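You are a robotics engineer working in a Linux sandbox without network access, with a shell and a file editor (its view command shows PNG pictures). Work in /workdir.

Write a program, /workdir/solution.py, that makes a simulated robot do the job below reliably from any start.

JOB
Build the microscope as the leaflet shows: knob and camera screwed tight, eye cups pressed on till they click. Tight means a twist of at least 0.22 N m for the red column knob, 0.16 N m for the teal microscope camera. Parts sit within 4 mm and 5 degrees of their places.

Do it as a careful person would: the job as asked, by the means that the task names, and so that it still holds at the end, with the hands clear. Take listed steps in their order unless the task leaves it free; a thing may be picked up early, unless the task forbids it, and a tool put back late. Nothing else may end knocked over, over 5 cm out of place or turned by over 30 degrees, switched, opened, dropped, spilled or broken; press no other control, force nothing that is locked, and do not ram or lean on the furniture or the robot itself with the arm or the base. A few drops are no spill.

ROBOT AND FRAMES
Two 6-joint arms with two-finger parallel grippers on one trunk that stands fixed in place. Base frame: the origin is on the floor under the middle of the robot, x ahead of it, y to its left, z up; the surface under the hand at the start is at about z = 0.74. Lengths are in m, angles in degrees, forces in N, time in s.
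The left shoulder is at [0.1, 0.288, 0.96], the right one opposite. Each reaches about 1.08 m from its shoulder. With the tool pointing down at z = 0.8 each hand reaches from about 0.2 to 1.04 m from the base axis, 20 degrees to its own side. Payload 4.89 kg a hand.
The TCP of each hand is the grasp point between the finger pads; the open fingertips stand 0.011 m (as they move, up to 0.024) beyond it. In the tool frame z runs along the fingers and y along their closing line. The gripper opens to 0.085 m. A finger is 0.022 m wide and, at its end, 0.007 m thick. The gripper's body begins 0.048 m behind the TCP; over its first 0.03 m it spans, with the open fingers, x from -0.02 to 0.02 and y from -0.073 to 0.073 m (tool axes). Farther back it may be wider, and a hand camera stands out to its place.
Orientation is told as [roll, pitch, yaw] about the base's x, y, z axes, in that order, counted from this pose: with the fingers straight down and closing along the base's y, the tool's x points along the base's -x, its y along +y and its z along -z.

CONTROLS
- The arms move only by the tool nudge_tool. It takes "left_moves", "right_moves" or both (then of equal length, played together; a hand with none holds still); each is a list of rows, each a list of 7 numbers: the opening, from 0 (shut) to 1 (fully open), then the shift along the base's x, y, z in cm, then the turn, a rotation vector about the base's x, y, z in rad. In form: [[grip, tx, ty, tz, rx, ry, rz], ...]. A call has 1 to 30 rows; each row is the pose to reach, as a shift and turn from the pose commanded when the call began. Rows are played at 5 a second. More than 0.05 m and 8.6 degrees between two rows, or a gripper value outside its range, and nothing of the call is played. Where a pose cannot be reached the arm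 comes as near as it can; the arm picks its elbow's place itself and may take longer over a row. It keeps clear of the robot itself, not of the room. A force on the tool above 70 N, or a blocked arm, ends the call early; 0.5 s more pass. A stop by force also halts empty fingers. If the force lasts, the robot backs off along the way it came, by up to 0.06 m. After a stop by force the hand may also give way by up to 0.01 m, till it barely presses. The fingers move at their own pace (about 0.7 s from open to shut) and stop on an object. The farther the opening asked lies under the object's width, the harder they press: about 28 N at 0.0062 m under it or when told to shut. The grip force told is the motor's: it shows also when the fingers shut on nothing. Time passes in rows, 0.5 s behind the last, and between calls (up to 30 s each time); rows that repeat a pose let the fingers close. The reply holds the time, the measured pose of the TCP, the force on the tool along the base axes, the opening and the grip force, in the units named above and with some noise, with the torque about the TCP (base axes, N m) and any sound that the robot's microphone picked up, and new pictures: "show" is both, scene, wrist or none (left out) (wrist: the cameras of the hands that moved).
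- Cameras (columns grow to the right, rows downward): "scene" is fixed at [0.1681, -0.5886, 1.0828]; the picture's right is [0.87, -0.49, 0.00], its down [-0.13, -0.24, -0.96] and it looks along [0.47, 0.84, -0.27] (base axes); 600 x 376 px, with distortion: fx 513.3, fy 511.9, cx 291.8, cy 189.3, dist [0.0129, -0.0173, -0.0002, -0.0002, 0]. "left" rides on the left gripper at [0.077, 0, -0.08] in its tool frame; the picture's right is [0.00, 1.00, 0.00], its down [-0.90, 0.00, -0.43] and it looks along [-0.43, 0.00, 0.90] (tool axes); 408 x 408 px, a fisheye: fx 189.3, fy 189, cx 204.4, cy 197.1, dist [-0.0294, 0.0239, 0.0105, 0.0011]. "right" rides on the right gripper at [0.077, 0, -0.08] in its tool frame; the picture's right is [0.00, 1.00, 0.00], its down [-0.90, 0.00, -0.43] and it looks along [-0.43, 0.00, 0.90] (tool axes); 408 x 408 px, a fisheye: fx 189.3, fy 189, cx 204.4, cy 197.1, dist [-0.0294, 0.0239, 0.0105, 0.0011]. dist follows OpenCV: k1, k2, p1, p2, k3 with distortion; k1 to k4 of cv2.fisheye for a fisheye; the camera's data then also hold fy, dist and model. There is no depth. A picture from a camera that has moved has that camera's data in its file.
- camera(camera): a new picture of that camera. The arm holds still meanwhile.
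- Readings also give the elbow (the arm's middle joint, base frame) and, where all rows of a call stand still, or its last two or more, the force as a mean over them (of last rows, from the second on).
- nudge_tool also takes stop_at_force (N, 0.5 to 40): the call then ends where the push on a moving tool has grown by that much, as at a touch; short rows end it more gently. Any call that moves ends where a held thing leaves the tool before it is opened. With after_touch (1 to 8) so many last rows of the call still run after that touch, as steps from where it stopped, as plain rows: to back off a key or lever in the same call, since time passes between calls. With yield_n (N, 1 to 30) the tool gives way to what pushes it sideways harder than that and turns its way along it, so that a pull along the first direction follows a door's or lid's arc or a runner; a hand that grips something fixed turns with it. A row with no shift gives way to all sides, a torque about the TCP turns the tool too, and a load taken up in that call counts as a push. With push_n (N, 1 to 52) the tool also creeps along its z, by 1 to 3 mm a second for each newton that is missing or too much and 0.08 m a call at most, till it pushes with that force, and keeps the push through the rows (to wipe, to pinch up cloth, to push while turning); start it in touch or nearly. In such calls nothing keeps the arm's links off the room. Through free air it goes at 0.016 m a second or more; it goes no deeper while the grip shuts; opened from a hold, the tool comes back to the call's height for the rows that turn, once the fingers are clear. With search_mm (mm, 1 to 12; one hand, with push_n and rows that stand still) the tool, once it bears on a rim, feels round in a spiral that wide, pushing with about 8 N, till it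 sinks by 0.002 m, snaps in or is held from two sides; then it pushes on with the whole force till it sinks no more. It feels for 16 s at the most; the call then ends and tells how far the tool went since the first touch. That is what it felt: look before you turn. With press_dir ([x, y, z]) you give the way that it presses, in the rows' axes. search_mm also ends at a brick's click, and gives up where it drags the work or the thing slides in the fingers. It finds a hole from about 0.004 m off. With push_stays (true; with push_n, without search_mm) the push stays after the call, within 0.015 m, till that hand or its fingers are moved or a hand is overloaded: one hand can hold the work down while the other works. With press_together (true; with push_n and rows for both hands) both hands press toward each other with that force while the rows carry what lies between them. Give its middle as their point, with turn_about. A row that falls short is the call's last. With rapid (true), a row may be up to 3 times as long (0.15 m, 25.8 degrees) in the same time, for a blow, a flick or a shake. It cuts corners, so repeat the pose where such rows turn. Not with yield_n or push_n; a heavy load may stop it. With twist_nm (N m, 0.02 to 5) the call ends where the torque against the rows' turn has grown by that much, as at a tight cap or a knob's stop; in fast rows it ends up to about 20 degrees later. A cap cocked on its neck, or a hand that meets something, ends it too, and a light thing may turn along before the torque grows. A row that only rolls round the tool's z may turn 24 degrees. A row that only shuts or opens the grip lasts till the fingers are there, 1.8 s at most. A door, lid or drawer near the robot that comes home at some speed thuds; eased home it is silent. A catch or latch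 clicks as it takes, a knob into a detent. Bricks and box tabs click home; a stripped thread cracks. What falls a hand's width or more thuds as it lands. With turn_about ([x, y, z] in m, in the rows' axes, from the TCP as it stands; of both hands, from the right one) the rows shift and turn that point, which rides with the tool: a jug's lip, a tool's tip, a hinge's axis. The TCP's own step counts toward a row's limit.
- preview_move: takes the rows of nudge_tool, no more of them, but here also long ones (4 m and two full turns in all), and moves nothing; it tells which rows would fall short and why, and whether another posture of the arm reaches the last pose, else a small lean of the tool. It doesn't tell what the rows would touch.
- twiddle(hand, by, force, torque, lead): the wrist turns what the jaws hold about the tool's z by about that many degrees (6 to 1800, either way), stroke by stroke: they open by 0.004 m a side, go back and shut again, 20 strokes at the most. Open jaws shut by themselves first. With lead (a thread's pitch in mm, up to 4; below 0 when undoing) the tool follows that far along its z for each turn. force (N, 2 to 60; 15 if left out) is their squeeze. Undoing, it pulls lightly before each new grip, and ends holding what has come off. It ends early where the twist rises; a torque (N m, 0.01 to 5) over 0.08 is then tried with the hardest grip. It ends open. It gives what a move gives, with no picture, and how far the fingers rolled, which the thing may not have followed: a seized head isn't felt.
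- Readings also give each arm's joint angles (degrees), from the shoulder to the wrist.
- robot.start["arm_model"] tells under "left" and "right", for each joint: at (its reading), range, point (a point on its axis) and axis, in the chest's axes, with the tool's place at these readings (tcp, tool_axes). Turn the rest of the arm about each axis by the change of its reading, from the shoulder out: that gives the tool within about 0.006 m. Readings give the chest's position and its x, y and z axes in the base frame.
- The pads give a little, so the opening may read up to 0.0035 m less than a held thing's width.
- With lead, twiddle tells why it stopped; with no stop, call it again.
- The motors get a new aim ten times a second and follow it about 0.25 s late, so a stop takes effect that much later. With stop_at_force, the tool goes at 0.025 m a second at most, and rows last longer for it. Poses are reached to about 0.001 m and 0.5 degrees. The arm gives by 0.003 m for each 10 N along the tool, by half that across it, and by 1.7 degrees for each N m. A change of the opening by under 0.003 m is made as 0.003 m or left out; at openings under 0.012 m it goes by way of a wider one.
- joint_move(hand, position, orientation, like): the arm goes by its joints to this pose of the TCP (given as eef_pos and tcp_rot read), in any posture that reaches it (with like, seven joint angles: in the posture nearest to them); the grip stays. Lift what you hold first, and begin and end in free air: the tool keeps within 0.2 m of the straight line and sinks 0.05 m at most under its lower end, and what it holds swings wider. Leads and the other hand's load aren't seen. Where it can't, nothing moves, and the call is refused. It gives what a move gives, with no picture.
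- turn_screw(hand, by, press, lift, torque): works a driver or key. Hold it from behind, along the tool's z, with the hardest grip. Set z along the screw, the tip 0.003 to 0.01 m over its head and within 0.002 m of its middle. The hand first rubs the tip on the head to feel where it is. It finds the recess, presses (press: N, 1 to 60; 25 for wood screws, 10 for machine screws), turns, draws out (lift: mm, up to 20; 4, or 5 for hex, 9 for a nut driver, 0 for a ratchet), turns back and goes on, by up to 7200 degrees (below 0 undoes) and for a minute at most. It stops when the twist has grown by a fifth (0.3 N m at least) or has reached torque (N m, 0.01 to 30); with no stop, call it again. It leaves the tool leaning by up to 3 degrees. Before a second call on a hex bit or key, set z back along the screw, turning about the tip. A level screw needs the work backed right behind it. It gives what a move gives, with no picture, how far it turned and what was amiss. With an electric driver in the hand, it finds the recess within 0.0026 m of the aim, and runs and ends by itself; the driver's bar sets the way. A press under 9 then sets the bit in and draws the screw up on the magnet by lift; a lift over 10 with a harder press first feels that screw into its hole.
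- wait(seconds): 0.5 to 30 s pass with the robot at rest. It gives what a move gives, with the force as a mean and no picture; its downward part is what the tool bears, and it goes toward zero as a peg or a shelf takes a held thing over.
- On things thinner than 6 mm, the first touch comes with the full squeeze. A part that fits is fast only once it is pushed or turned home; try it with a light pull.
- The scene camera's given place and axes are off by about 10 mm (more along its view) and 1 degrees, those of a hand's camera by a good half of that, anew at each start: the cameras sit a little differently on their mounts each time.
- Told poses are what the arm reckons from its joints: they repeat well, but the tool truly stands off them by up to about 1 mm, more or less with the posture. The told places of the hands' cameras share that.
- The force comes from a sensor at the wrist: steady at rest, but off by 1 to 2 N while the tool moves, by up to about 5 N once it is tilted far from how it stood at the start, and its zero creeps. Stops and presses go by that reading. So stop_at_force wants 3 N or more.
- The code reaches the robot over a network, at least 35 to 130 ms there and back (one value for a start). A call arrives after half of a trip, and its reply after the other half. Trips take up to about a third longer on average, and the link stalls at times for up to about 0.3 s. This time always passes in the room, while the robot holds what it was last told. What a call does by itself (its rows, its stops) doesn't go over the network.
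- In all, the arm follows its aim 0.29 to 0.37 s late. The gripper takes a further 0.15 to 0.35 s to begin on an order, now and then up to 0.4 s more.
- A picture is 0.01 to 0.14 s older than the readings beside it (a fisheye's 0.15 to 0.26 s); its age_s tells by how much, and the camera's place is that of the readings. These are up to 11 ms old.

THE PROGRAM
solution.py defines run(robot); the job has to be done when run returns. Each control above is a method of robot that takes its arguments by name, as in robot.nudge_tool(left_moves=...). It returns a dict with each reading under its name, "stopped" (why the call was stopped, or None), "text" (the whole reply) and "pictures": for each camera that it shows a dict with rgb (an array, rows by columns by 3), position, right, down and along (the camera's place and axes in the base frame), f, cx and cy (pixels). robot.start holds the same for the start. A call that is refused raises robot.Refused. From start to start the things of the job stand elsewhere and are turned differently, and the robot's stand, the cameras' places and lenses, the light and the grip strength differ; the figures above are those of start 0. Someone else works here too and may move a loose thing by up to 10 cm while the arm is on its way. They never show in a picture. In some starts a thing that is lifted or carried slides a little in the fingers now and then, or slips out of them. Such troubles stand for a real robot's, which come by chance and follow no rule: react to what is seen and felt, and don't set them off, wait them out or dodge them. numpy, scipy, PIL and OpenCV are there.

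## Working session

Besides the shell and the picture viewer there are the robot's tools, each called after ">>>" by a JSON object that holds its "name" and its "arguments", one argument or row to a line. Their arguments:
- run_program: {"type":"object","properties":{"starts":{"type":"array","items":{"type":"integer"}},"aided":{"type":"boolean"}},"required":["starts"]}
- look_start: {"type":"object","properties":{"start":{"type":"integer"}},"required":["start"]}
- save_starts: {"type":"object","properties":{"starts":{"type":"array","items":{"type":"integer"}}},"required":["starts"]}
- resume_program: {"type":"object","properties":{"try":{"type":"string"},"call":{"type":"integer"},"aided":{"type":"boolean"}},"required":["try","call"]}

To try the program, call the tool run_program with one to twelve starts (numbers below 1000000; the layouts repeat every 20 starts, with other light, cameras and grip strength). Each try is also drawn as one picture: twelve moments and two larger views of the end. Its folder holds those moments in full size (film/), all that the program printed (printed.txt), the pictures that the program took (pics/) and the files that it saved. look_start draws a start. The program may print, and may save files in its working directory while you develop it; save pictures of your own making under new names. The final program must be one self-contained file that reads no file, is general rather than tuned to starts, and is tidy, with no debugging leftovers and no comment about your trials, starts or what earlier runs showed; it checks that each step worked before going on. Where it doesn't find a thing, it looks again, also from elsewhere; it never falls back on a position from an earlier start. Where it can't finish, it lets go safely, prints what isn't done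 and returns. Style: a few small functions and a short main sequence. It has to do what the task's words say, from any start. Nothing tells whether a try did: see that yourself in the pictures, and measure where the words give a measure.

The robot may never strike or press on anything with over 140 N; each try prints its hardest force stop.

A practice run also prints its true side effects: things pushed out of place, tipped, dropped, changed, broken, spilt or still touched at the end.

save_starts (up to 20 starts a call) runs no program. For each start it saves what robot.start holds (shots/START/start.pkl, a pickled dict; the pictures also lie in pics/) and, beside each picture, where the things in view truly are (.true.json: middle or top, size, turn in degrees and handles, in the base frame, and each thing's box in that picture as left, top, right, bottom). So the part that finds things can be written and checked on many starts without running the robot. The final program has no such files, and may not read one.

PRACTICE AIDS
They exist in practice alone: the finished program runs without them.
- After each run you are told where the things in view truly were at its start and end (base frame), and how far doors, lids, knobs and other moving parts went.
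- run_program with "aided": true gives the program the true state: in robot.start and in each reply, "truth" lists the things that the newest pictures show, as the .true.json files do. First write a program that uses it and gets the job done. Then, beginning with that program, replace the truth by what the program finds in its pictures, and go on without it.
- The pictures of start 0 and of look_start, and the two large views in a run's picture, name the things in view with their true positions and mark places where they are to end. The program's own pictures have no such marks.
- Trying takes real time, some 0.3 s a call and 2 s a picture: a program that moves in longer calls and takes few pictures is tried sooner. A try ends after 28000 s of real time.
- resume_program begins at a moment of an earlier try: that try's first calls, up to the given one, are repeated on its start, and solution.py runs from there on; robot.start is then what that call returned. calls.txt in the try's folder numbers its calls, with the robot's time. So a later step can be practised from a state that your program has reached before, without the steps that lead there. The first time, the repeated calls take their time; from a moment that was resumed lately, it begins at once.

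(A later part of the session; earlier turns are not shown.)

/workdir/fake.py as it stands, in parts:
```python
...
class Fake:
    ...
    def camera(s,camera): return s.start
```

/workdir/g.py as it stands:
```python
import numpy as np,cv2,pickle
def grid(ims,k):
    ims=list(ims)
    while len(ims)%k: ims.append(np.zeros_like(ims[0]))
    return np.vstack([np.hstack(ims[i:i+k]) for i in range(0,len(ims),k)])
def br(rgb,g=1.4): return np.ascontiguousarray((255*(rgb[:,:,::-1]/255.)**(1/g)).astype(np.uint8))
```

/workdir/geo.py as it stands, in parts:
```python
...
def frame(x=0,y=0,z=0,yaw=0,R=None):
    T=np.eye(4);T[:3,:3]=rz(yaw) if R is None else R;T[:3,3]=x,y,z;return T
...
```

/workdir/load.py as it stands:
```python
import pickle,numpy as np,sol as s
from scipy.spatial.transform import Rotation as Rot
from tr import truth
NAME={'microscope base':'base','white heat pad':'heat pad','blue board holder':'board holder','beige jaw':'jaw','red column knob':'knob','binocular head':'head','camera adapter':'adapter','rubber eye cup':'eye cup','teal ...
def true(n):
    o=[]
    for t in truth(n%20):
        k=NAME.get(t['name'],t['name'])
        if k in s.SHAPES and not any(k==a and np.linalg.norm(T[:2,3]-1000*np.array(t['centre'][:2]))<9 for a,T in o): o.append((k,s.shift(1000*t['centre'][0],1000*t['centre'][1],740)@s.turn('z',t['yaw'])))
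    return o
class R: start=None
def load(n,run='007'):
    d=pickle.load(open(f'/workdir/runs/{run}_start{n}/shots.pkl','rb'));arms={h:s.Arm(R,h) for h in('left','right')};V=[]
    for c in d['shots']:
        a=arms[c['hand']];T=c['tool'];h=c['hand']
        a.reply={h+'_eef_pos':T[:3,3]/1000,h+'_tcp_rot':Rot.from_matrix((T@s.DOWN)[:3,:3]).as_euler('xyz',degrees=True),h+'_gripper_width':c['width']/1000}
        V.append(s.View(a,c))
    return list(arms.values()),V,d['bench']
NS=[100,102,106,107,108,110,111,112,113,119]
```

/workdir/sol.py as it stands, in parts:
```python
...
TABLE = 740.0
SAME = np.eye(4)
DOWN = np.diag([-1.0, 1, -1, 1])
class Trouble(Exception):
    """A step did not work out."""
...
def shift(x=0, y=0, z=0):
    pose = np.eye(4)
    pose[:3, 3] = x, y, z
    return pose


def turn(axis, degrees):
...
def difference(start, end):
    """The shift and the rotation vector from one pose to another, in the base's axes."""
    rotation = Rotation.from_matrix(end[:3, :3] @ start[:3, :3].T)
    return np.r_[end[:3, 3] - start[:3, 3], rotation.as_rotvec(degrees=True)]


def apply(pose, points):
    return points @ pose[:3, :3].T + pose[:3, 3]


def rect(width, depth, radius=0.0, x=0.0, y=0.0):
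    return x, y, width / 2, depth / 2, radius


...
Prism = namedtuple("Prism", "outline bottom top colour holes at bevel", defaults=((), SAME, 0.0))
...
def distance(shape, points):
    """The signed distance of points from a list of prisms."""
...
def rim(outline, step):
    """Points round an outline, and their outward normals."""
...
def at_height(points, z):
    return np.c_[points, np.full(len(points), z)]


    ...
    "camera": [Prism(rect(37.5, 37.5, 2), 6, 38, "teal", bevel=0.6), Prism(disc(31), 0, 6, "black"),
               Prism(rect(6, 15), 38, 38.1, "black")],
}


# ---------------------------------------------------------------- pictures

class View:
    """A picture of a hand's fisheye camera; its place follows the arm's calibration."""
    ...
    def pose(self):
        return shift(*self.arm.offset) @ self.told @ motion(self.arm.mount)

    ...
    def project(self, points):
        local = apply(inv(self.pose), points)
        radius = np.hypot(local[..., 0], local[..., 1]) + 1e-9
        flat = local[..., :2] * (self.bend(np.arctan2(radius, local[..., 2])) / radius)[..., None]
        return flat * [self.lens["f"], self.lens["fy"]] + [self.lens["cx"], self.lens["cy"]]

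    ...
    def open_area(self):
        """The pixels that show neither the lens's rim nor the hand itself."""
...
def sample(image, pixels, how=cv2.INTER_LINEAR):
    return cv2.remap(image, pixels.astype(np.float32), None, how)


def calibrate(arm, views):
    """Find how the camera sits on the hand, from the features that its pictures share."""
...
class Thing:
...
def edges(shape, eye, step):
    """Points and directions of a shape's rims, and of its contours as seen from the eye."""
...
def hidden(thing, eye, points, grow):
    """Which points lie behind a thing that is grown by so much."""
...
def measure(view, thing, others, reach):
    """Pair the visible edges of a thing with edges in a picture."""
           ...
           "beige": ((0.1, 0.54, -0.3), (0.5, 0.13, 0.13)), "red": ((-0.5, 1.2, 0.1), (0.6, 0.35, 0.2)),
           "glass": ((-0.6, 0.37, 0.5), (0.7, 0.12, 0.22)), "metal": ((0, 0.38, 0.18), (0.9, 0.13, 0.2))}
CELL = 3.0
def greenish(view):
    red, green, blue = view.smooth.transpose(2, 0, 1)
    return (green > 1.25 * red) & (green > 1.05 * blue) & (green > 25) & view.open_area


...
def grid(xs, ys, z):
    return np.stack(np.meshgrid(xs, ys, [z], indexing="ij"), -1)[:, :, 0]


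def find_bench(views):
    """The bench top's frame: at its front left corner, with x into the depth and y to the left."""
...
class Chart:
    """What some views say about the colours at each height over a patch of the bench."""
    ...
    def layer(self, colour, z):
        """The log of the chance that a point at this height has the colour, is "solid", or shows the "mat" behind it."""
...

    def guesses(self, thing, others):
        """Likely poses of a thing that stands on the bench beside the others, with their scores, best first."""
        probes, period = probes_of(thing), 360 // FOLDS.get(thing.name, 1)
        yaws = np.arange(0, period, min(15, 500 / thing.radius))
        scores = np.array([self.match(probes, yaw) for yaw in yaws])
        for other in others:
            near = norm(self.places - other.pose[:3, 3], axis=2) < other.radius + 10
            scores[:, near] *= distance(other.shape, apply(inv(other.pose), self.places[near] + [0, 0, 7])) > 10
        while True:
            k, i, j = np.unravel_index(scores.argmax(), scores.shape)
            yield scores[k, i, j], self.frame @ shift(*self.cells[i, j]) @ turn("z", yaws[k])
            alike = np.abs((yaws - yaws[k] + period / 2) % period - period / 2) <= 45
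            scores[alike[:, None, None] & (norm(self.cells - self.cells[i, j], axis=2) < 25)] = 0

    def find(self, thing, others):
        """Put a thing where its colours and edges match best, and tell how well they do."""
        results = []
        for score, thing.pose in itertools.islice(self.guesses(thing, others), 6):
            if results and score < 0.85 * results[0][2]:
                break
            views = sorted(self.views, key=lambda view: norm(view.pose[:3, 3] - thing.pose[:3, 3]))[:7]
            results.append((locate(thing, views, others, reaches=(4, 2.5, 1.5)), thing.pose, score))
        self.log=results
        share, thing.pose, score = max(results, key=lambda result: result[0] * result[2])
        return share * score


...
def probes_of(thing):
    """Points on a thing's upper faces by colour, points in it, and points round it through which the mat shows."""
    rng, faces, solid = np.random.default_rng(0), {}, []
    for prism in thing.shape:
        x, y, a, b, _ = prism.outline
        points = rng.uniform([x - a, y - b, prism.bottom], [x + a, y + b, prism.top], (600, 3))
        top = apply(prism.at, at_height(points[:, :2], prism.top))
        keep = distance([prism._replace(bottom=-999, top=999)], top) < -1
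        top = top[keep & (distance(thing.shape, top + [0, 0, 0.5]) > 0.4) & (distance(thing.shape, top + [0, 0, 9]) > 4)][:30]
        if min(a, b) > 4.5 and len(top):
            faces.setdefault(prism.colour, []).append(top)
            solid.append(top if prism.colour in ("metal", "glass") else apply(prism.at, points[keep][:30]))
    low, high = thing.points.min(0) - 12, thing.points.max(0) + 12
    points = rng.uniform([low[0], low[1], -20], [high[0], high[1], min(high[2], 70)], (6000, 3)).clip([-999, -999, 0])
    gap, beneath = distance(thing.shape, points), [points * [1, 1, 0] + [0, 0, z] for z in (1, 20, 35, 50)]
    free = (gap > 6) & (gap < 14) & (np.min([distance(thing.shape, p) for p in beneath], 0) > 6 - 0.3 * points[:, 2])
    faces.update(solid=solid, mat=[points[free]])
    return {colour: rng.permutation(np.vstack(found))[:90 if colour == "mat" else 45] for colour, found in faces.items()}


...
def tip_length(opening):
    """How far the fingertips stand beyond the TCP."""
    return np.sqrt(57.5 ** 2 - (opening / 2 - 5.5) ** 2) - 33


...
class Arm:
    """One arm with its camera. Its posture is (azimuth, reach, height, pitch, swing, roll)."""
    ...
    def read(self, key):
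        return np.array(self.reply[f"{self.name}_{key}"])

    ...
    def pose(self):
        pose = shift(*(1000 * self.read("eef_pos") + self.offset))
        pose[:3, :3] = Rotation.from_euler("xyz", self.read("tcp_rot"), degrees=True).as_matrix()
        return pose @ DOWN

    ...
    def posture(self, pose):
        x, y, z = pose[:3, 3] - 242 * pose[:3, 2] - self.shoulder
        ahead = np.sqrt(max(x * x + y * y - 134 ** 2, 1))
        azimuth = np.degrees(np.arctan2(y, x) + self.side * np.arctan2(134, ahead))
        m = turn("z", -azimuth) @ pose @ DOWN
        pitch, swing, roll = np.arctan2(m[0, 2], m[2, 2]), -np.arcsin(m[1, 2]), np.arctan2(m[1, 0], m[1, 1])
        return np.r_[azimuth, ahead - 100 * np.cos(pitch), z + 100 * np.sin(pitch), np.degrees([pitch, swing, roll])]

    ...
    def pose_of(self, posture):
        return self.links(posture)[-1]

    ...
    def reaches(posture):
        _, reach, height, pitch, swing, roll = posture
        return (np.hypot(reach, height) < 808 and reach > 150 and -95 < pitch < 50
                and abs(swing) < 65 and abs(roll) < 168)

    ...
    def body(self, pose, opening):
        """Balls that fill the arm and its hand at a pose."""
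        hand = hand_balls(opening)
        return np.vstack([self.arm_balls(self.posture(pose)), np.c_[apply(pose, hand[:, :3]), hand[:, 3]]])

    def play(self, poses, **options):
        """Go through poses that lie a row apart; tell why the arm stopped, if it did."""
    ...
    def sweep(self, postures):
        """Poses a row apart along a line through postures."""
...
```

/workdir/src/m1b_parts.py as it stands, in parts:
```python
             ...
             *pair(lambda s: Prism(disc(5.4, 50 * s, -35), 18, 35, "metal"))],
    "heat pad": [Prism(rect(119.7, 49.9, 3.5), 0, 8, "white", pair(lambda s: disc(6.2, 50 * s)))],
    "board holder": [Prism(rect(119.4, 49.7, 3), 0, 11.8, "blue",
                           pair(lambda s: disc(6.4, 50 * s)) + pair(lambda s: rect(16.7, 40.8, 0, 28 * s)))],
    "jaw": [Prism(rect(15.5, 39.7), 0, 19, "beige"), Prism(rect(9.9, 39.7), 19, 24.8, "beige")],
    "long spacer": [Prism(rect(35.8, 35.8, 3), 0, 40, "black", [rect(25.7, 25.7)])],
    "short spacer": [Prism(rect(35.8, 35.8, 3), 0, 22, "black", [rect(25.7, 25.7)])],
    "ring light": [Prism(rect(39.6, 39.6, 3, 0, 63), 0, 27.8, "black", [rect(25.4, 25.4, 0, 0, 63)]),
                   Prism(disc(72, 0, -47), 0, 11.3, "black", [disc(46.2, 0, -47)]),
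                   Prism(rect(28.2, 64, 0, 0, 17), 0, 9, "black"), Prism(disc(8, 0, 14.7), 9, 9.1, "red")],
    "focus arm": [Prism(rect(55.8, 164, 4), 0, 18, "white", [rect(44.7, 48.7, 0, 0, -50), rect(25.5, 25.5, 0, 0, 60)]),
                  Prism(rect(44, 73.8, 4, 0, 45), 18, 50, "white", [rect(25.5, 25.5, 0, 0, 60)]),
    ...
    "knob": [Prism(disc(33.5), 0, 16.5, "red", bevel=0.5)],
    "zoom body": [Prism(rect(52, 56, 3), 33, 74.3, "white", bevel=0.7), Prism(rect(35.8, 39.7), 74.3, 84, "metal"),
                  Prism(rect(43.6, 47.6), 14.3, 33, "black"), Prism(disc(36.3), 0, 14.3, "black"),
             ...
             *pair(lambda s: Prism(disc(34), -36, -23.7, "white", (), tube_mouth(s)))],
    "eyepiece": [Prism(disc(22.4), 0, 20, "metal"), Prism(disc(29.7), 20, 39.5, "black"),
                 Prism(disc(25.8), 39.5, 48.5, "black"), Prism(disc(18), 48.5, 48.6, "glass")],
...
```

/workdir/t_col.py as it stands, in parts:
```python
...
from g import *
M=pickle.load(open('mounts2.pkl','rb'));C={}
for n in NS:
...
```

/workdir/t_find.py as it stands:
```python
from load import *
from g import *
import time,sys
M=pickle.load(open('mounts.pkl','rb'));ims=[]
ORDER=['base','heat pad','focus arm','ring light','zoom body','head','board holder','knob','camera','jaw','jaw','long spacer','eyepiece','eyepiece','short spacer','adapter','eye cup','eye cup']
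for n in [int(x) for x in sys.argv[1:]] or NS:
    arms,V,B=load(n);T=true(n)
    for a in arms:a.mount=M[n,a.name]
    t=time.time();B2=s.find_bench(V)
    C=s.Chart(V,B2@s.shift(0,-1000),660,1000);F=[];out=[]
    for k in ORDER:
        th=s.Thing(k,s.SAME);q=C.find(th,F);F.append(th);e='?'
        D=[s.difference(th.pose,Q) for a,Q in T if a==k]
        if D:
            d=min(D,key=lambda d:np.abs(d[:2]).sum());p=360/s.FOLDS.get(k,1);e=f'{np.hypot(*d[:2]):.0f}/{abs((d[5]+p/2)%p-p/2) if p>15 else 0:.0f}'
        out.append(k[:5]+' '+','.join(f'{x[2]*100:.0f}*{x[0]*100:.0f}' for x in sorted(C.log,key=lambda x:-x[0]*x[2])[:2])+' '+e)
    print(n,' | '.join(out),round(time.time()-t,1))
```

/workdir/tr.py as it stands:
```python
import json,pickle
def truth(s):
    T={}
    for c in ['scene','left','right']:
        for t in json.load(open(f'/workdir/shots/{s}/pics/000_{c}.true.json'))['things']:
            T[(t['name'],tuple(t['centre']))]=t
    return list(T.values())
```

```bash
cd /workdir; export OMP_NUM_THREADS=1 OPENBLAS_NUM_THREADS=1; cat > t_obs.py <<'EOF'
from load import *
from g import *
from sol import *
M=pickle.load(open('mounts2.pkl','rb'));ims=[]
def draw(v,ths,im=None):
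    im=br(v.rgb) if im is None else im
    for t in ths:
        m=measure(v,t,ths,2)
        if m:
            for u in v.project(apply(t.pose,m.points)): cv2.circle(im,tuple(int(x) for x in (u*16).round()),10,(0,0,255),-1,cv2.LINE_AA,4)
    return im
for n,y,x in ((106,-425,460),(113,-405,470),(110,-458,466)):
    arms,V,B=load(n)
    for a in arms:a.mount,a.offset=M[n,a.name]
    B=find_bench(V)
    L=Thing('base',SAME);P=Thing('base',SAME);L.radius=500;P.radius=300
    def asg(v):
        L.shape=[Prism(rect(420+v[0],2),0,297+v[1],'white',at=turn('x',-22-v[2]))];L.pose=B@shift(x+v[3],y+v[4])@turn('z',-90+v[5]);asg.v=v
    def asg2(v):
        P.shape=[Prism(rect(130+v[0],190+v[1]),0,130+v[2],'white')];P.pose=B@shift(405+v[3],-967+v[4])@turn('z',-90+v[5]);asg2.v=v
    for f,t in((asg,L),(asg2,P)):
        v=np.zeros(6)
        def cost(v):
            f(v);c=0
            for w in V[2:]:
                if not hasattr(w,'dt'): w.dt=cv2.distanceTransform(255-cv2.Canny(cv2.GaussianBlur(w.rgb,(0,0),1),25,50),cv2.DIST_L2,3)
                p=apply(t.pose,edges(t.shape,apply(inv(t.pose),w.pose[:3,3]),12)[0]);p=p[~hidden(t,w.pose[:3,3],p,-.4)];uv=w.project(p)[None]
                ok=sample(w.open_area.astype(np.uint8),uv,0)>0;c=c+np.array([np.minimum(sample(w.dt,uv),8)[ok].sum(),ok.sum()])
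            return c[0]/c[1]
        from scipy.optimize import minimize
        r=minimize(cost,v,method='Nelder-Mead',options=dict(initial_simplex=np.vstack([v,np.diag([15,15,4 if t is L else 15,15,15,2])]),maxfev=500));f(r.x);print(n,r.x.round(1),r.fun)
    ims+=[draw(V[i],[L,P]) for i in (3,5,7,8)]
cv2.imwrite('v/t.png',grid.__globals__['np'].vstack([np.hstack(ims[i:i+4]) for i in (0,4,8)]))
EOF
python3 t_obs.py
```

```text
106 [ 1.4  1.9  6.6  3.6 -2.4 -0.1] 0.5496965840511524
106 [  7.1 -10.9   7.6  -6.5  -6.1   0.5] 0.7794648963284779
113 [ 1.1  1.9  2.1 -0.8  0.3  0.8] 1.1508922189088493
113 [  5.4 -11.3   8.6  -5.3  -5.3   0.5] 0.7618079747239205
110 [-6.   7.1  2.9  1.9  1.2 -0.4] 1.0929606802030496
110 [  8.6 -11.7   9.2  -7.4  -1.9   0.2] 0.8079646209969905
```

View /workdir/v/t.png

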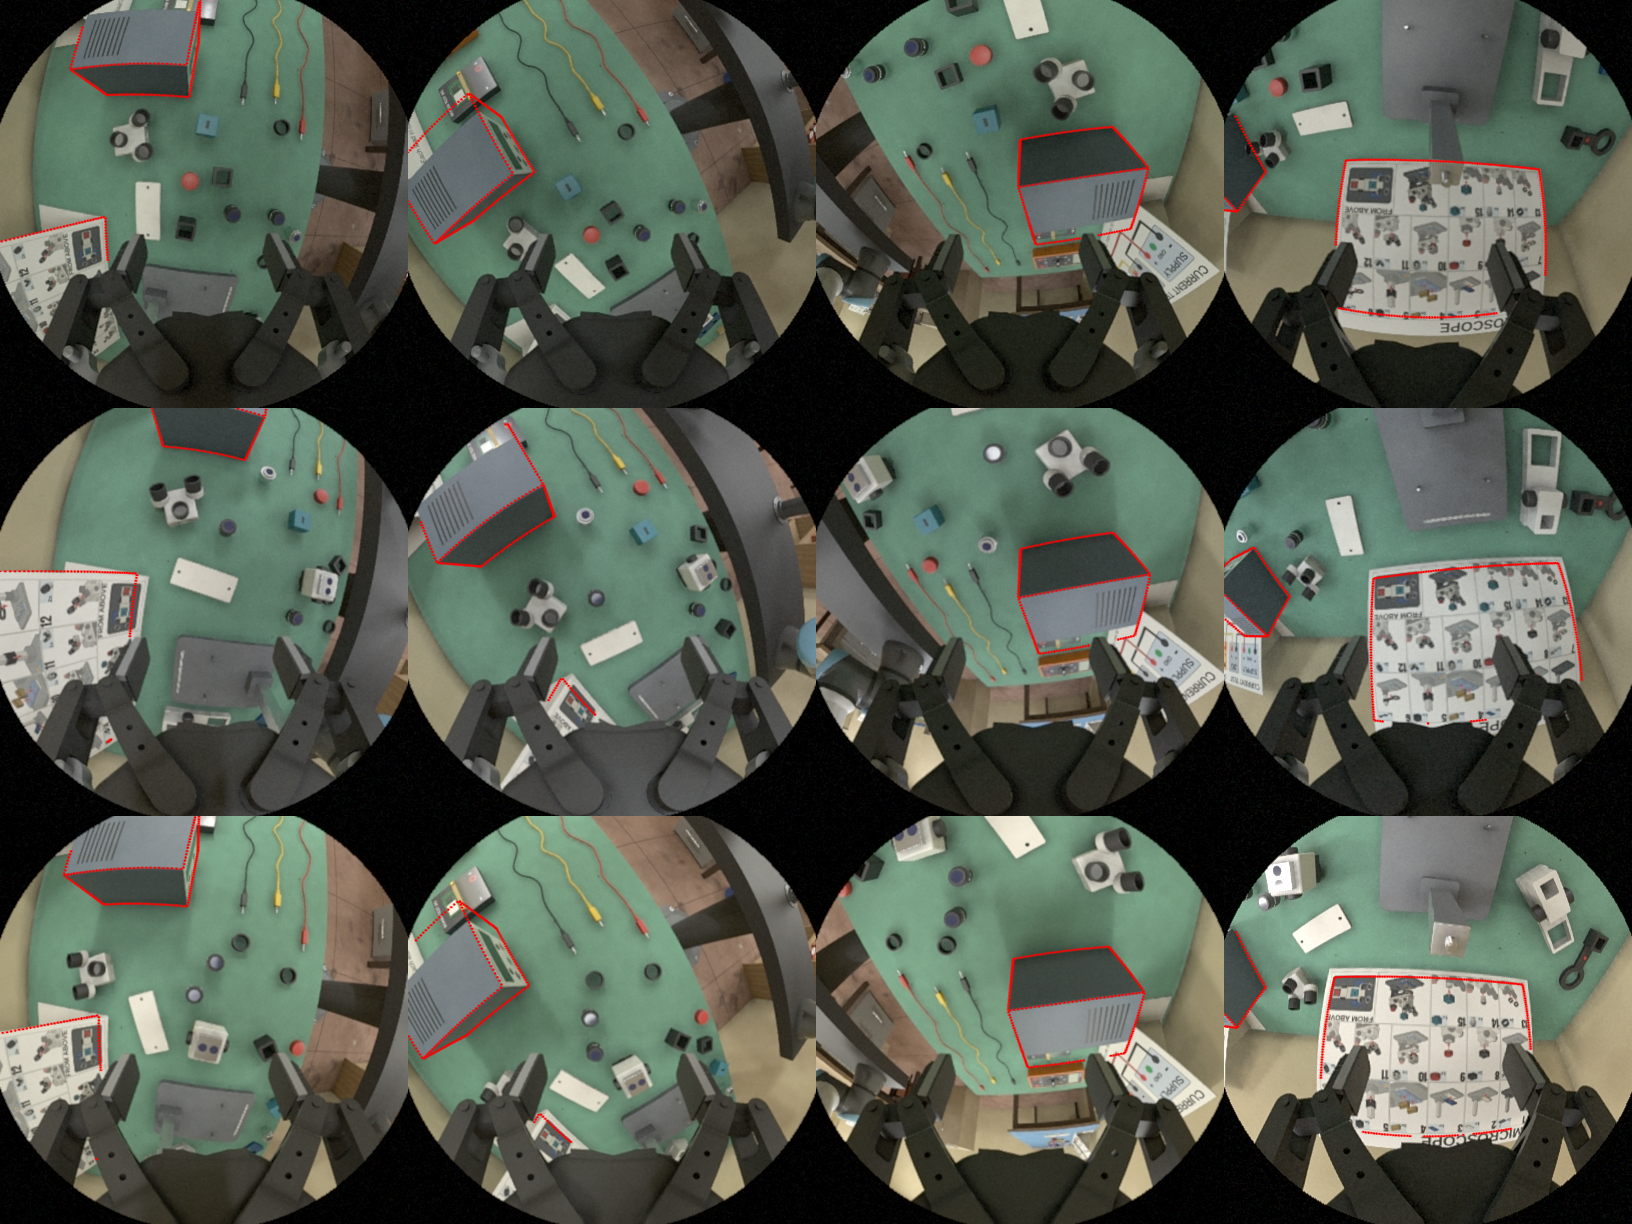

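```bash
cd /workdir/src && python3 - <<'EOF'
s=open('m2c_find.py').read()
s=s.replace("""        if min(a, b) > 4.5 and len(top):
            faces.setdefault(prism.colour, []).append(top)
            solid.append(top if prism.colour in ("metal", "glass") else apply(prism.at, points[keep][:30]))
""","""        if min(a, b) > 4.5 and len(top) and prism.at is SAME:
            faces.setdefault(prism.colour, []).append(top)
        if min(a, b) > 4.5:
            solid.append(top if prism.colour in ("metal", "glass") else apply(prism.at, points[keep][:30]))
""")
open('m2c_find.py','w').write(s)
s=open('m1b_parts.py').read()
s=s.replace('''38, 38.1, "black")],
''','''38, 38.1, "black")],
    "leaflet": [Prism(rect(421, 190), 0, 2, "white"),
                Prism(rect(421, 2), 0, 335, "white", at=shift(0, -94) @ turn("x", -28.6))],
    "power supply": [Prism(rect(137, 179, 3), 0, 138, "grey")],
''')
open('m1b_parts.py','w').write(s)
EOF
cd /workdir; sh build.sh sol.py m1_geo.py m1b_parts.py m2_view.py m2b_fit.py m2c_find.py m3_arm.py; export OMP_NUM_THREADS=1 OPENBLAS_NUM_THREADS=1; python3 - <<'EOF'
s=open('t_find.py').read()
s=s.replace("ORDER=['base',","ORDER=['leaflet','power supply','base',").replace("s.shift(0,-1000),660,1000","s.shift(0,-1020),660,1020")
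s=s.replace("        if D:","        e=str((np.linalg.inv(B2)@th.pose)[:2,3].round())+f'{s.difference(B2,th.pose)[5]:.0f}'\n        if D:").replace("        out.append","        if k in('leaflet','power supply','head','eye cup','camera') or not e[:2] in('0/','1/','2/'):out.append")
open('t_find.py','w').write(s)
EOF
python3 t_find.py 100 102 106 107 108 > a.txt & python3 t_find.py 110 111 112 113 119; wait; cat a.txt; python3 -c "
import pickle
d=pickle.load(open('shots/3/start.pkl','rb'))
for k,v in d.items():
    if k not in('pictures','text','arm_model'):print(k,v)
print({k:v for k,v in d['pictures']['left'].items() if k!='rgb'})"
```

```text
110 leafl 53*10,53*8 [ 531. -314.]-112 | power 50*17,50*15 [ 179. -442.]177 | base 52*38,53*22 107/89 | head 56*75 1/1 | camer 77*76 [  42. -494.]41 | eye c 67*63,67*60 1/0 | eye c 67*60,68*32 116/0 57.5
111 leafl 54*12,61*8 [ 491. -430.]-73 | power 51*18,47*19 [ 394. -954.]77 | head 55*71 1/1 | camer 83*57 [ 107. -701.]43 | eye c 71*72,67*70 1/0 | eye c 67*70,71*0 341/0 48.4
112 leafl 51*18,48*15 [ 524. -368.]-106 | power 51*14,51*14 [ 253. -462.]-5 | base 58*15,60*13 107/85 | focus 49*17,51*16 361/116 | zoom  45*25,45*25 224/47 | head 56*55 2/1 | camer 81*54 [ 312. -769.]69 | eye c 63*63,63*62 1/0 | eye c 63*62,73*27 260/0 55.0
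113 leafl 55*11,55*10 [ 486. -386.]-85 | power 50*15,49*14 [ 292. -433.]-177 | base 53*19,52*10 38/178 | head 56*70,50*24 1/1 | camer 84*79 [ 179. -796.]4 | eye c 65*63,65*57 0/0 | eye c 65*57,60*42 72/0 50.6
119 leafl 51*14,52*13 [ 502. -266.]-91 | power 52*22,49*18 [ 394. -946.]-108 | focus 73*80 3/0 | head 59*69 1/0 | camer 81*62 [ 203. -846.]1 | eyepi 47*45,49*24 327/0 | adapt 47*26,43*28 350/0 | eye c 67*72,68*61 1/0 | eye c 68*61,70*39 326/0 51.4
100 leafl 53*11,52*9 [ 520. -321.]-111 | power 51*25,51*23 [ 397. -937.]-91 | head 58*68 1/0 | camer 82*83 [ 243. -854.]26 | eyepi 56*41 5/0 | eye c 66*69,65*56 1/0 | eye c 65*56,71*38 384/0 59.3
102 leafl 51*14,50*14 [ 534. -417.]-107 | power 51*30,51*18 [ 389. -956.]-99 | head 50*68,45*24 2/0 | camer 83*48 [ 195. -611.]23 | eye c 66*62,59*65 1/0 | eye c 59*65,68*27 366/0 53.5
106 leafl 53*9,52*5 [ 546. -279.]-103 | power 51*29,49*18 [ 390. -954.]-100 | head 59*65 1/0 | camer 83*59 [ 264. -840.]-2 | eye c 67*66,65*67 2/0 | eye c 65*67,72*25 303/0 53.7
107 leafl 50*12,55*8 [ 537. -331.]-104 | power 51*21,50*17 [ 393. -950.]-107 | head 52*59,47*25 1/0 | camer 81*72 [ 143. -796.]-7 | eye c 71*62,68*63 121/0 | eye c 68*63,70*18 1/0 47.3
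108 leafl 52*12,54*10 [ 534. -276.]-106 | power 49*24,52*20 [ 389. -951.]-103 | head 52*61,45*32 3/1 | camer 66*55 [  20. -751.]-1 | eye c 69*66,64*64 0/0 | eye c 64*64,67*29 206/0 52.0
stopped None
time 0.0
left_eef_pos [0.6701, 0.4376, 1.02]
left_tcp_rot [-0.1, -0.1, -0.1]
left_ft_force [0.0, 0.0, 0.0]
left_torque [0.0, 0.0, 0.0]
left_gripper_width 0.0852
left_grip_force 0.0
left_joint angles [-14.4, 16.1, 0.0, 89.6, 105.8, 89.9, -14.4]
left_elbow [0.176, 0.4422, 1.3681]
right_eef_pos [0.5571, -0.0591, 1.036]
right_tcp_rot [0.0, 0.1, -0.1]
right_ft_force [0.0, 0.0, 0.0]
right_torque [0.0, 0.0, 0.0]
right_gripper_width 0.0852
right_grip_force 0.1
right_joint angles [23.4, 16.1, 0.0, 87.2, 103.3, 89.9, 23.4]
right_elbow [0.1662, -0.367, 1.3679]
chest position [0.0, -0.0, 0.96]
chest axes [[1.0, -0.0002, 0.0], [0.0002, 1.0, 0.0], [0.0, 0.0, 1.0]]
{'position': array([0.5925, 0.4385, 1.099 ]), 'right': array([ 8.e-04,  1.e+00, -1.e-03]), 'down': array([ 9.025e-01, -3.000e-04,  4.307e-01]), 'along': array([ 0.4307, -0.0013, -0.9025]), 'f': 189.3, 'cx': 204.4, 'cy': 197.1, 'fy': 189.0, 'dist': array([-0.0294,  0.0239,  0.0105,  0.0011]), 'model': 'fisheye', 'age_s': 0.213}
```

```bash
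cd /workdir; export OMP_NUM_THREADS=1 OPENBLAS_NUM_THREADS=1; python3 -c "
from load import *
M=pickle.load(open('mounts2.pkl','rb'))
for n in (106,113,110,100,112):
    arms,V,B=load(n)
    for a in arms:a.mount,a.offset=M[n,a.name]
    B=s.find_bench(V);o=[]
    for v in V[1:8]:
        l=np.log(v.smooth)@np.float32([[0,1,0],[1,-1,-1],[0,0,1]]);l-=np.median(l[s.greenish(v)],0);uv=v.project(s.apply(B,np.array([[[370,-970,138.]]])))
        if s.sample(v.open_area.astype(np.uint8),uv).item():o.append(s.sample(l,uv)[0,0])
    print(np.round(o,2).tolist())
" | cut -c1-400
cd src; python3 - <<'EOF'
s=open('m2c_find.py').read()
s=s.replace("""    faces.update(solid=solid""","""    free &= (thing.name != "leaflet") | (points[:, 1] < low[1] + 50)
    faces.update(solid=solid""")
s=s.replace('''(0.9, 0.13, 0.2))}''','''(0.9, 0.13, 0.2)),
           "slate": ((0, 0.28, 0.33), (0.5, 0.07, 0.07))}''')
s=s.replace("(6000, 3)","(20000, 3)")
s=s.replace("""        if min(a, b) > 4.5 and len(top) and""","""        if min(a, b) > 4.5 and len(top) and""")
open('m2c_find.py','w').write(s)
s=open('m1b_parts.py').read()
s=s.replace('0, 138, "grey"','0, 138, "slate"')
open('m1b_parts.py','w').write(s)
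EOF
cd /workdir; sh build.sh sol.py m1_geo.py m1b_parts.py m2_view.py m2b_fit.py m2c_find.py m3_arm.py; sed -i "s/s.shift(0,-1020),660,1020/s.shift(0,-1060),640,1060/; s/for k in ORDER:/for k in ORDER[:int(os.environ.get('K',99))]:/; s/import time,sys/import time,sys,os/" t_find.py;  K=2 python3 t_find.py 100 102 106 107 108 > a.txt & K=2 python3 t_find.py 110 111 112 113 119; wait; cat a.txt
```

```text
[[0.009999999776482582, 0.28999999165534973, 0.30000001192092896], [-0.18000000715255737, 0.28999999165534973, 0.30000001192092896], [-0.10000000149011612, 0.3100000023841858, 0.30000001192092896]]
[[0.07000000029802322, 0.30000001192092896, 0.30000001192092896], [-0.009999999776482582, 0.3100000023841858, 0.2800000011920929], [0.05000000074505806, 0.3100000023841858, 0.28999999165534973]]
[[-0.6700000166893005, 0.28999999165534973, 0.23000000417232513], [0.009999999776482582, 0.30000001192092896, 0.28999999165534973], [-0.15000000596046448, 0.2800000011920929, 0.28999999165534973], [0.019999999552965164, 0.3199999928474426, 0.27000001072883606]]
[[-0.10999999940395355, 0.28999999165534973, 0.30000001192092896], [-0.03999999910593033, 0.3100000023841858, 0.28999999165534973]]
[[-0.14000000059604645, 0.27000001072883606, 0.3100000023841858], [-0.07000000029802322, 0.30000001192092896, 0.2800000011920929], [-0.029999999329447746, 0.30000001192092896, 0.28999999165534973]]
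110 leafl 64*7,62*8 [ 509. -416.]-101 | power 49*22,51*13 [ 388. -944.]72 25.9
111 leafl 68*8,72*7 [ 460. -441.]-85 | power 47*19,48*18 [ 390. -950.]76 29.4
112 leafl 56*20,55*16 [ 527. -358.]-105 | power 56*17,57*15 [ 396. -959.]74 22.3
113 leafl 71*14,67*11 [ 485. -412.]-86 | power 50*24,46*15 [ 400. -943.]-90 29.3
119 leafl 64*15,64*9 [ 473. -257.]-93 | power 51*27,51*17 [ 394. -958.]-99 28.4
100 leafl 63*11,61*11 [ 492. -468.]-86 | power 46*19,51*16 [ 373. -949.]-173 26.4
102 leafl 64*12,62*12 [ 507. -473.]-108 | power 49*21,50*18 [ 385. -941.]72 29.4
106 leafl 67*3,66*3 [ 516. -324.]-100 | power 52*18,50*15 [ 390. -950.]-104 22.2
107 leafl 61*10,59*9 [ 484. -456.]-84 | power 52*23,55*17 [ 398. -959.]77 28.7
108 leafl 59*14,60*11 [ 487. -425.]-89 | power 50*21,53*19 [ 371. -964.]-96 29.3
```

```bash
cd /workdir; export OMP_NUM_THREADS=1 OPENBLAS_NUM_THREADS=1; cd src; python3 - <<'EOF'
s=open('m2c_find.py').read()
s=s.replace("""    free &= (thing.name != "leaflet") | (points[:, 1] < low[1] + 50)
""","").replace("(20000, 3)","(8000, 3)").replace("(0, 0.28, 0.33)","(0, 0.3, 0.3)")
s=s.replace('''def guesses(self, thing, others):
        """Likely poses of a thing that stands on the bench beside the others, with their scores, best first."""
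        probes, period = probes_of(thing), 360''','''def guesses(self, thing, probes, others):
        """Likely poses of a thing that stands on the bench beside the others, with their scores, best first."""
        period = 360''').replace("self.guesses(thing, others)","self.guesses(thing, probes_of(thing), others)")
s+='''

def front_probes(thing):
    """Probes for a big thing whose far side is out of sight: its rim, and the mat before it."""
    prism = thing.shape[0]
    ring, normals = rim(prism.outline, 12)
    return {prism.colour: at_height(ring - 5 * normals, prism.top)[ring[:, 1] < 90],
            "mat": at_height(ring + 7 * normals, 0)[ring[:, 1] < -55]}
'''
open('m2c_find.py','w').write(s)
EOF
cd /workdir; sh build.sh sol.py m1_geo.py m1b_parts.py m2_view.py m2b_fit.py m2c_find.py m3_arm.py; python3 - <<'EOF'
s=open('t_find.py').read()
s=s.replace("q=C.find(th,F);F.append(th);e='?'","""
        if k in ORDER[:2]: q,th.pose=next(C.guesses(th,s.front_probes(th),F));C.log=[(1,0,q)]
        else: q=C.find(th,F)
        F.append(th)""")
open('t_find.py','w').write(s)
EOF
K=2 python3 t_find.py 100 102 106 107 108 > a.txt & K=2 python3 t_find.py 110 111 112 113 119; wait; cat a.txt
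```

```text
110 leafl 73*100 [ 543. -460.]-92 | power 50*100 [ 396. -967.]-89 16.9
111 leafl 79*100 [ 516. -400.]-89 | power 49*100 [ 393. -973.]-89 9.0
112 leafl 66*100 [ 549. -502.]-88 | power 51*100 [ 399. -973.]-89 10.0
113 leafl 82*100 [ 540. -406.]-91 | power 48*100 [ 387. -922.]-180 9.3
119 leafl 72*100 [ 528. -358.]-81 | power 48*100 [ 399. -967.]-89 12.7
100 leafl 71*100 [ 534. -478.]-88 | power 48*100 [ 393. -970.]-89 17.2
102 leafl 72*100 [ 555. -508.]-91 | power 49*100 [ 393. -967.]-89 8.8
106 leafl 71*100 [ 555. -424.]-91 | power 50*100 [ 393. -970.]-95 9.8
107 leafl 68*100 [ 546. -448.]-91 | power 54*100 [ 396. -970.]-89 9.3
108 leafl 72*100 [ 540. -421.]-93 | power 51*100 [ 387. -913.]178 12.7
```

```bash
cd /workdir; export OMP_NUM_THREADS=1 OPENBLAS_NUM_THREADS=1; cat > t_dbg.py <<'EOF'
from load import *
from g import *
M=pickle.load(open('mounts.pkl','rb'));ims=[]
for n in (108,113):
  arms,V,B=load(n);T=true(n)
  for a in arms:a.mount=M[n,a.name]
  B2=s.find_bench(V);C=s.Chart(V,B2@s.shift(0,-1100),640,600)
  for c,z in(('slate',136),('mat',0),('mat',136)): ims.append(cv2.resize((np.exp(C.layer(c,z))[100:-100,100:-100]*240).astype(np.uint8)[::-1,::-1],None,fx=1.5,fy=1.5))
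cv2.imwrite('v/t.png',grid(ims,3))
EOF
python3 t_dbg.py
```

```text
(no output)
```

View /workdir/v/t.png

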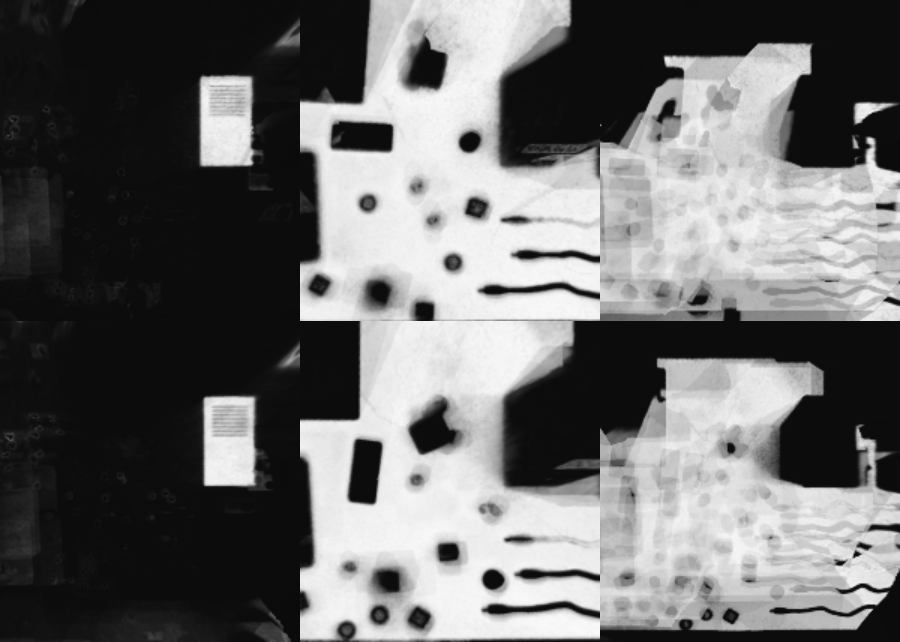

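```bash
cd /workdir/src; sed -i 's/rect(137, 179, 3)/rect(106, 180, 3)/' m1b_parts.py; cat > m4_world.py <<'EOF'


# ---------------------------------------------------------------- the room, and ways through it

def box(low, high):
    low, high = np.array(low, float), np.array(high, float)
    return [Prism(rect(*(high - low)[:2], 0, *(high + low)[:2] / 2), low[2], high[2], "")]


class World:
    """The arms, the room and the things that have been found."""

    def __init__(self, robot):
        self.robot, self.arms = robot, [Arm(robot, "left"), Arm(robot, "right")]
        self.views = [View(arm, robot.start["pictures"][arm.name]) for arm in self.arms]
        self.things, self.built = [], []
        self.place_room(30)

    def place_room(self, doubt):
        """The bench stands in a corner; the side wall in front of it carries a cabinet."""
        self.bench = find_bench(self.views)
        walls = (box((-1500, -doubt, -900), (900, 300, 1500)) + box((700 - doubt, -1800, -900), (900, 0, 1500))
                 + box((-900, -175 - doubt, 290), (-335, 0, 630)))
        self.room = [Thing("bench", self.bench, box((0, -1500, -60), (700, 0, 0))), Thing("walls", self.bench, walls),
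                     Thing("stand", SAME, box((-60, -530, 700), (165, 530, 800)))]

    def other(self, arm):
        return self.arms[arm is self.arms[0]]

    def named(self, name):
        return [thing for thing in self.things if thing.name == name]

    def gap(self, balls, ignore=()):
        """The least distance between some balls and the things round them, up to 30."""
        least = 30.0
        for thing in self.room + self.things:
            near = balls[norm(balls[:, :3] - thing.pose[:3, 3], axis=1) < thing.radius + balls[:, 3] + least]
            if len(near) and thing not in ignore:
                least = min(least, (distance(thing.shape, apply(inv(thing.pose), near[:, :3])) - near[:, 3]).min())
        return least

    def clearance(self, arm, poses):
        """How close the arm and its load come to anything at these poses."""
        bodies = [arm.body(pose, arm.width) for pose in poses]
        if arm.load:
            bodies += [at_height(apply(pose @ arm.hold, arm.load.points[::2]), 1) for pose in poses]
        return self.gap(np.vstack(bodies), [arm.load])

    def crowding(self, arm, poses):
        """The least distance from the other arm at these poses."""
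        theirs = self.other(arm).body(self.other(arm).pose, 85)
        mine = np.vstack([arm.body(pose, 85) for pose in poses])
        theirs, mine = theirs[theirs[:, 3] > 10], mine[mine[:, 3] > 10]
        return (norm(mine[:, None, :3] - theirs[:, :3], axis=2) - mine[:, None, 3] - theirs[:, 3]).min()

    def route(self, arm, goal):
        """Poses that lead clear of everything to the goal, or None."""
        ends = arm.posture(arm.pose), arm.posture(goal)
        margin = min(15, self.clearance(arm, [arm.pose, goal]) - 1)
        lifts = [[]] + [[raised(arm, end, z, reach) for end in ends]
                        for reach in (800, 550, 380) for z in (900, 970, 1040, 1110, 1180)]
        for vias in lifts if arm.reaches(ends[1]) else ():
            poses = arm.sweep([ends[0], *vias, ends[1]])
            if self.clearance(arm, poses) > margin and self.crowding(arm, poses[::-2]) > 40:
                return poses
        return None

    def go(self, arm, goal):
        poses = self.route(arm, goal)
        if not poses:
            self.park(self.other(arm))
            poses = self.route(arm, goal)
        if not poses:
            raise Trouble(f"the {arm.name} arm has no free way")
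        stopped = arm.play(poses + [goal] * 2)
        if stopped or norm(difference(arm.pose, goal)) > 8:
            raise Trouble(f"the {arm.name} arm did not get there ({stopped})")

    def park(self, arm):
        """Fold an arm up, as far to its own side as the room allows."""
        for azimuth in range(30, -70, -10):
            goal = arm.pose_of([azimuth * arm.side, 270, 440, 0, 0, 0])
            if self.clearance(arm, [goal]) > 29 and (poses := self.route(arm, goal)):
                return norm(difference(arm.pose, goal)) < 10 or arm.play(poses)

    def look(self, arm):
        return View(arm, self.robot.camera(camera=arm.name)["pictures"][arm.name])


def raised(arm, posture, z, reach):
    """The posture with the tool at least that high and the arm stretched no farther than that."""
    height = min(posture[2] + max(0, z - arm.pose_of(posture)[2, 3]), 620)
    return np.r_[posture[0], min(posture[1], reach, np.sqrt(795 ** 2 - height ** 2)), height, posture[3:]]


# ---------------------------------------------------------------- looking round

LEANS = [(0, -22, 0), (65, 8, -12), (140, 0, 15), (35, 20, 0), (-50, -8, 18), (-120, 10, -15)]
SEARCH_ORDER = ["base", "heat pad", "focus arm", "ring light", "zoom body", "head", "board holder", "knob", "camera",
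                "jaw", "jaw", "long spacer", "eyepiece", "eyepiece", "short spacer", "adapter", "eye cup", "eye cup"]


def glance(world, arm, spot, lean):
    """A picture from about that spot, with the hand leant by (roll, pitch, swing); None if there is no way."""
    azimuth = arm.posture(shift(*spot) @ DOWN)[0]
    attitude = turn("z", azimuth) @ turn("y", lean[1]) @ turn("x", lean[2]) @ turn("z", lean[0]) @ DOWN
    middle = apply(world.bench, np.array([100, -520, 0]))
    pulls = [(middle - spot) * [1, 1, 0], (arm.shoulder - spot) * [1, 1, 0]]
    shifts = [a * pulls[0] + b * pulls[1] for a in np.linspace(0, 1, 11) for b in np.linspace(0, 0.4, 11)]
    for goal in (shift(*(spot + pull)) @ attitude for pull in sorted(shifts, key=norm)):
        if arm.reaches(arm.posture(goal)) and world.clearance(arm, [goal]) > 20:
            world.go(arm, goal)
            return world.look(arm)
    return None


def survey(world):
    """Look the bench over with both hands, calibrate their cameras and find all the things."""
    spots = apply(world.bench, np.c_[[130, 340] * 6, np.linspace(-150, -850, 12), [260] * 12])
    unknown = Thing("unknown", world.bench, box((0, -1500, 0), (700, 0, 205)) + box((470, -1500, 0), (700, 0, 320)))
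    world.room.append(unknown)
    for arm, share in zip(world.arms[::-1], (spots[6:], spots[5::-1])):
        world.park(world.other(arm))
        world.views += filter(None, (glance(world, arm, spot, lean) for spot, lean in zip(share, LEANS)))
        calibrate(arm, [view for view in world.views if view.arm is arm])
    world.place_room(0)
    chart = Chart(world.views, world.bench @ shift(0, -1040), 640, 1040)
    for name in ("leaflet", "power supply"):
        thing = Thing(name, SAME)
        _, thing.pose = next(chart.guesses(thing, front_probes(thing), []))
        world.things.append(thing)
    for name in SEARCH_ORDER:
        thing = Thing(name, SAME)
        thing.match = chart.find(thing, world.things)
        world.things.append(thing)
EOF
cat > m5_plan.py <<'EOF'


# ---------------------------------------------------------------- choosing grasps

# Where the pads go (x, y and their lowest z), the turns of the closing line from the part's y, the width, a handicap.
ROUND = tuple(range(0, 360, 15))
Grip = namedtuple("Grip", "x y low yaws width cost", defaults=(0,))
GRIPS = {
    "heat pad": [Grip(x, 0, 1.5, (0, 180), 50, abs(x) / 20) for x in (0, -20, 20)],
    "board holder": [Grip(0, 0, 2, (0, 180), 50)],
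    "jaw": [Grip(0, 0, 13.2, (90, 270), 15.7), Grip(0, 0, 13.5, (0, 180), 40, 0.5)],
    "long spacer": [Grip(0, 0, 20, (0, 90, 180, 270), 36)],
    "short spacer": [Grip(0, 0, 5, (0, 90, 180, 270), 36)],
    "ring light": [Grip(0, y, 1.5, (90, 270), 28.2, abs(y - 18) / 10) for y in (10, 18, 26)]
    + [Grip(0, 63, 8, (90, 270), 40, 3)],
    "focus arm": [Grip(0, 56, 26, (90, 270), 44), Grip(0, 26, 22, (90, 270), 72.6, 1)],
    "knob": [Grip(0, 0, 3, ROUND, 33.6)],
    "zoom body": [Grip(0, 0, 50, (0, 180), 56), Grip(0, 0, 44, (90, 270), 69.5, 1)],
    "head": [Grip(0, 22, 7, (90, 270), 56), Grip(0, 23.3, 32, ROUND, 30, 3)],
    "eyepiece": [Grip(0, 0, 23, ROUND, 30)],
    "eye cup": [Grip(0, 0, 2, ROUND, 34)],
    "adapter": [Grip(0, 0, 23, ROUND, 30.3)],
    "camera": [Grip(0, 0, 23, (0, 90, 180, 270), 37.8)],
}
TILTS = (0, 10, -10, 20, -20, 30, -30, 40, -40, 50, -50)
Grasp = namedtuple("Grasp", "cost tool width")
Plan = namedtuple("Plan", "cost arm grasp target")


def grasps(name, tilts):
    """The tool's poses in a part's frame."""
    for grip, tilt in itertools.product(GRIPS[name], tilts):
        height = grip.low + 11 * abs(np.sin(np.radians(tilt))) + 6 * np.cos(np.radians(tilt))
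        lean = turn("y", tilt) @ DOWN @ shift(z=6 - tip_length(grip.width))
        for yaw in grip.yaws:
            yield Grasp(grip.cost + abs(tilt) / 10, shift(grip.x, grip.y, height) @ turn("z", yaw) @ lean, grip.width)


def strain(arm, poses):
    """How awkward some poses are; infinite if one is out of reach."""
    postures = np.array([arm.posture(pose) for pose in poses])
    if not all(map(arm.reaches, postures)):
        return np.inf
    return max(0, np.hypot(*postures[:, 1:3].T).max() - 780) / 15 + (np.abs(postures[:, 5]).max() / 150) ** 2


def stances(pose, grasp, depth):
    """The tool where it holds a part at this pose, lifted with it by depth, and drawn back from it."""
    tool = pose @ grasp.tool
    return [tool, pose @ shift(z=depth) @ grasp.tool, tool @ shift(z=-BACK)]


def elbow_room(world, arm, part, pose, grasp, depth):
    """How close the hand comes to other things as it comes, grips and lifts; close to the part counts as ample."""
    tool, lifted, back = stances(pose, grasp, depth)
    ajar = [arm.body(tool @ shift(z=-z), min(85, grasp.width + AJAR)) for z in np.linspace(0, BACK, 4)]
    shut = [arm.body(pose @ shift(z=z) @ grasp.tool, grasp.width) for z in np.linspace(0, depth, 4)]
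    balls, bench = np.vstack(ajar + shut), world.room[0]
    own = np.vstack(ajar)
    if (distance(part.shape, apply(inv(pose), own[:, :3])) - own[:, 3]).min() < 2.5:
        return 0
    if (balls[:, 2] - balls[:, 3])[balls[:, 3] > 8].min() < TABLE + 6:
        return 0
    return world.gap(balls, [part, bench] + [thing for thing in world.built if thing.name in LOW])


BACK, AJAR = 65, 13
LOW = ()


def plans(world, arm, part, targets, depth, tilts=TILTS):
    """The best way for an arm to take a part from where it is to one of the targets, or None."""
    options = []
    for grasp in grasps(part.name, tilts):
        cost = grasp.cost + strain(arm, stances(part.pose, grasp, 40))
        for target in targets if cost < np.inf else ():
            options.append(Plan(cost + strain(arm, stances(target, grasp, depth + 15)), arm, grasp, target))

    @functools.cache
    def room(grasp, target):
        return elbow_room(world, arm, part, *((part.pose, grasp, 40) if target is None else (target, grasp, depth + 15)))
EOF
echo
```

```text
(no output)
```

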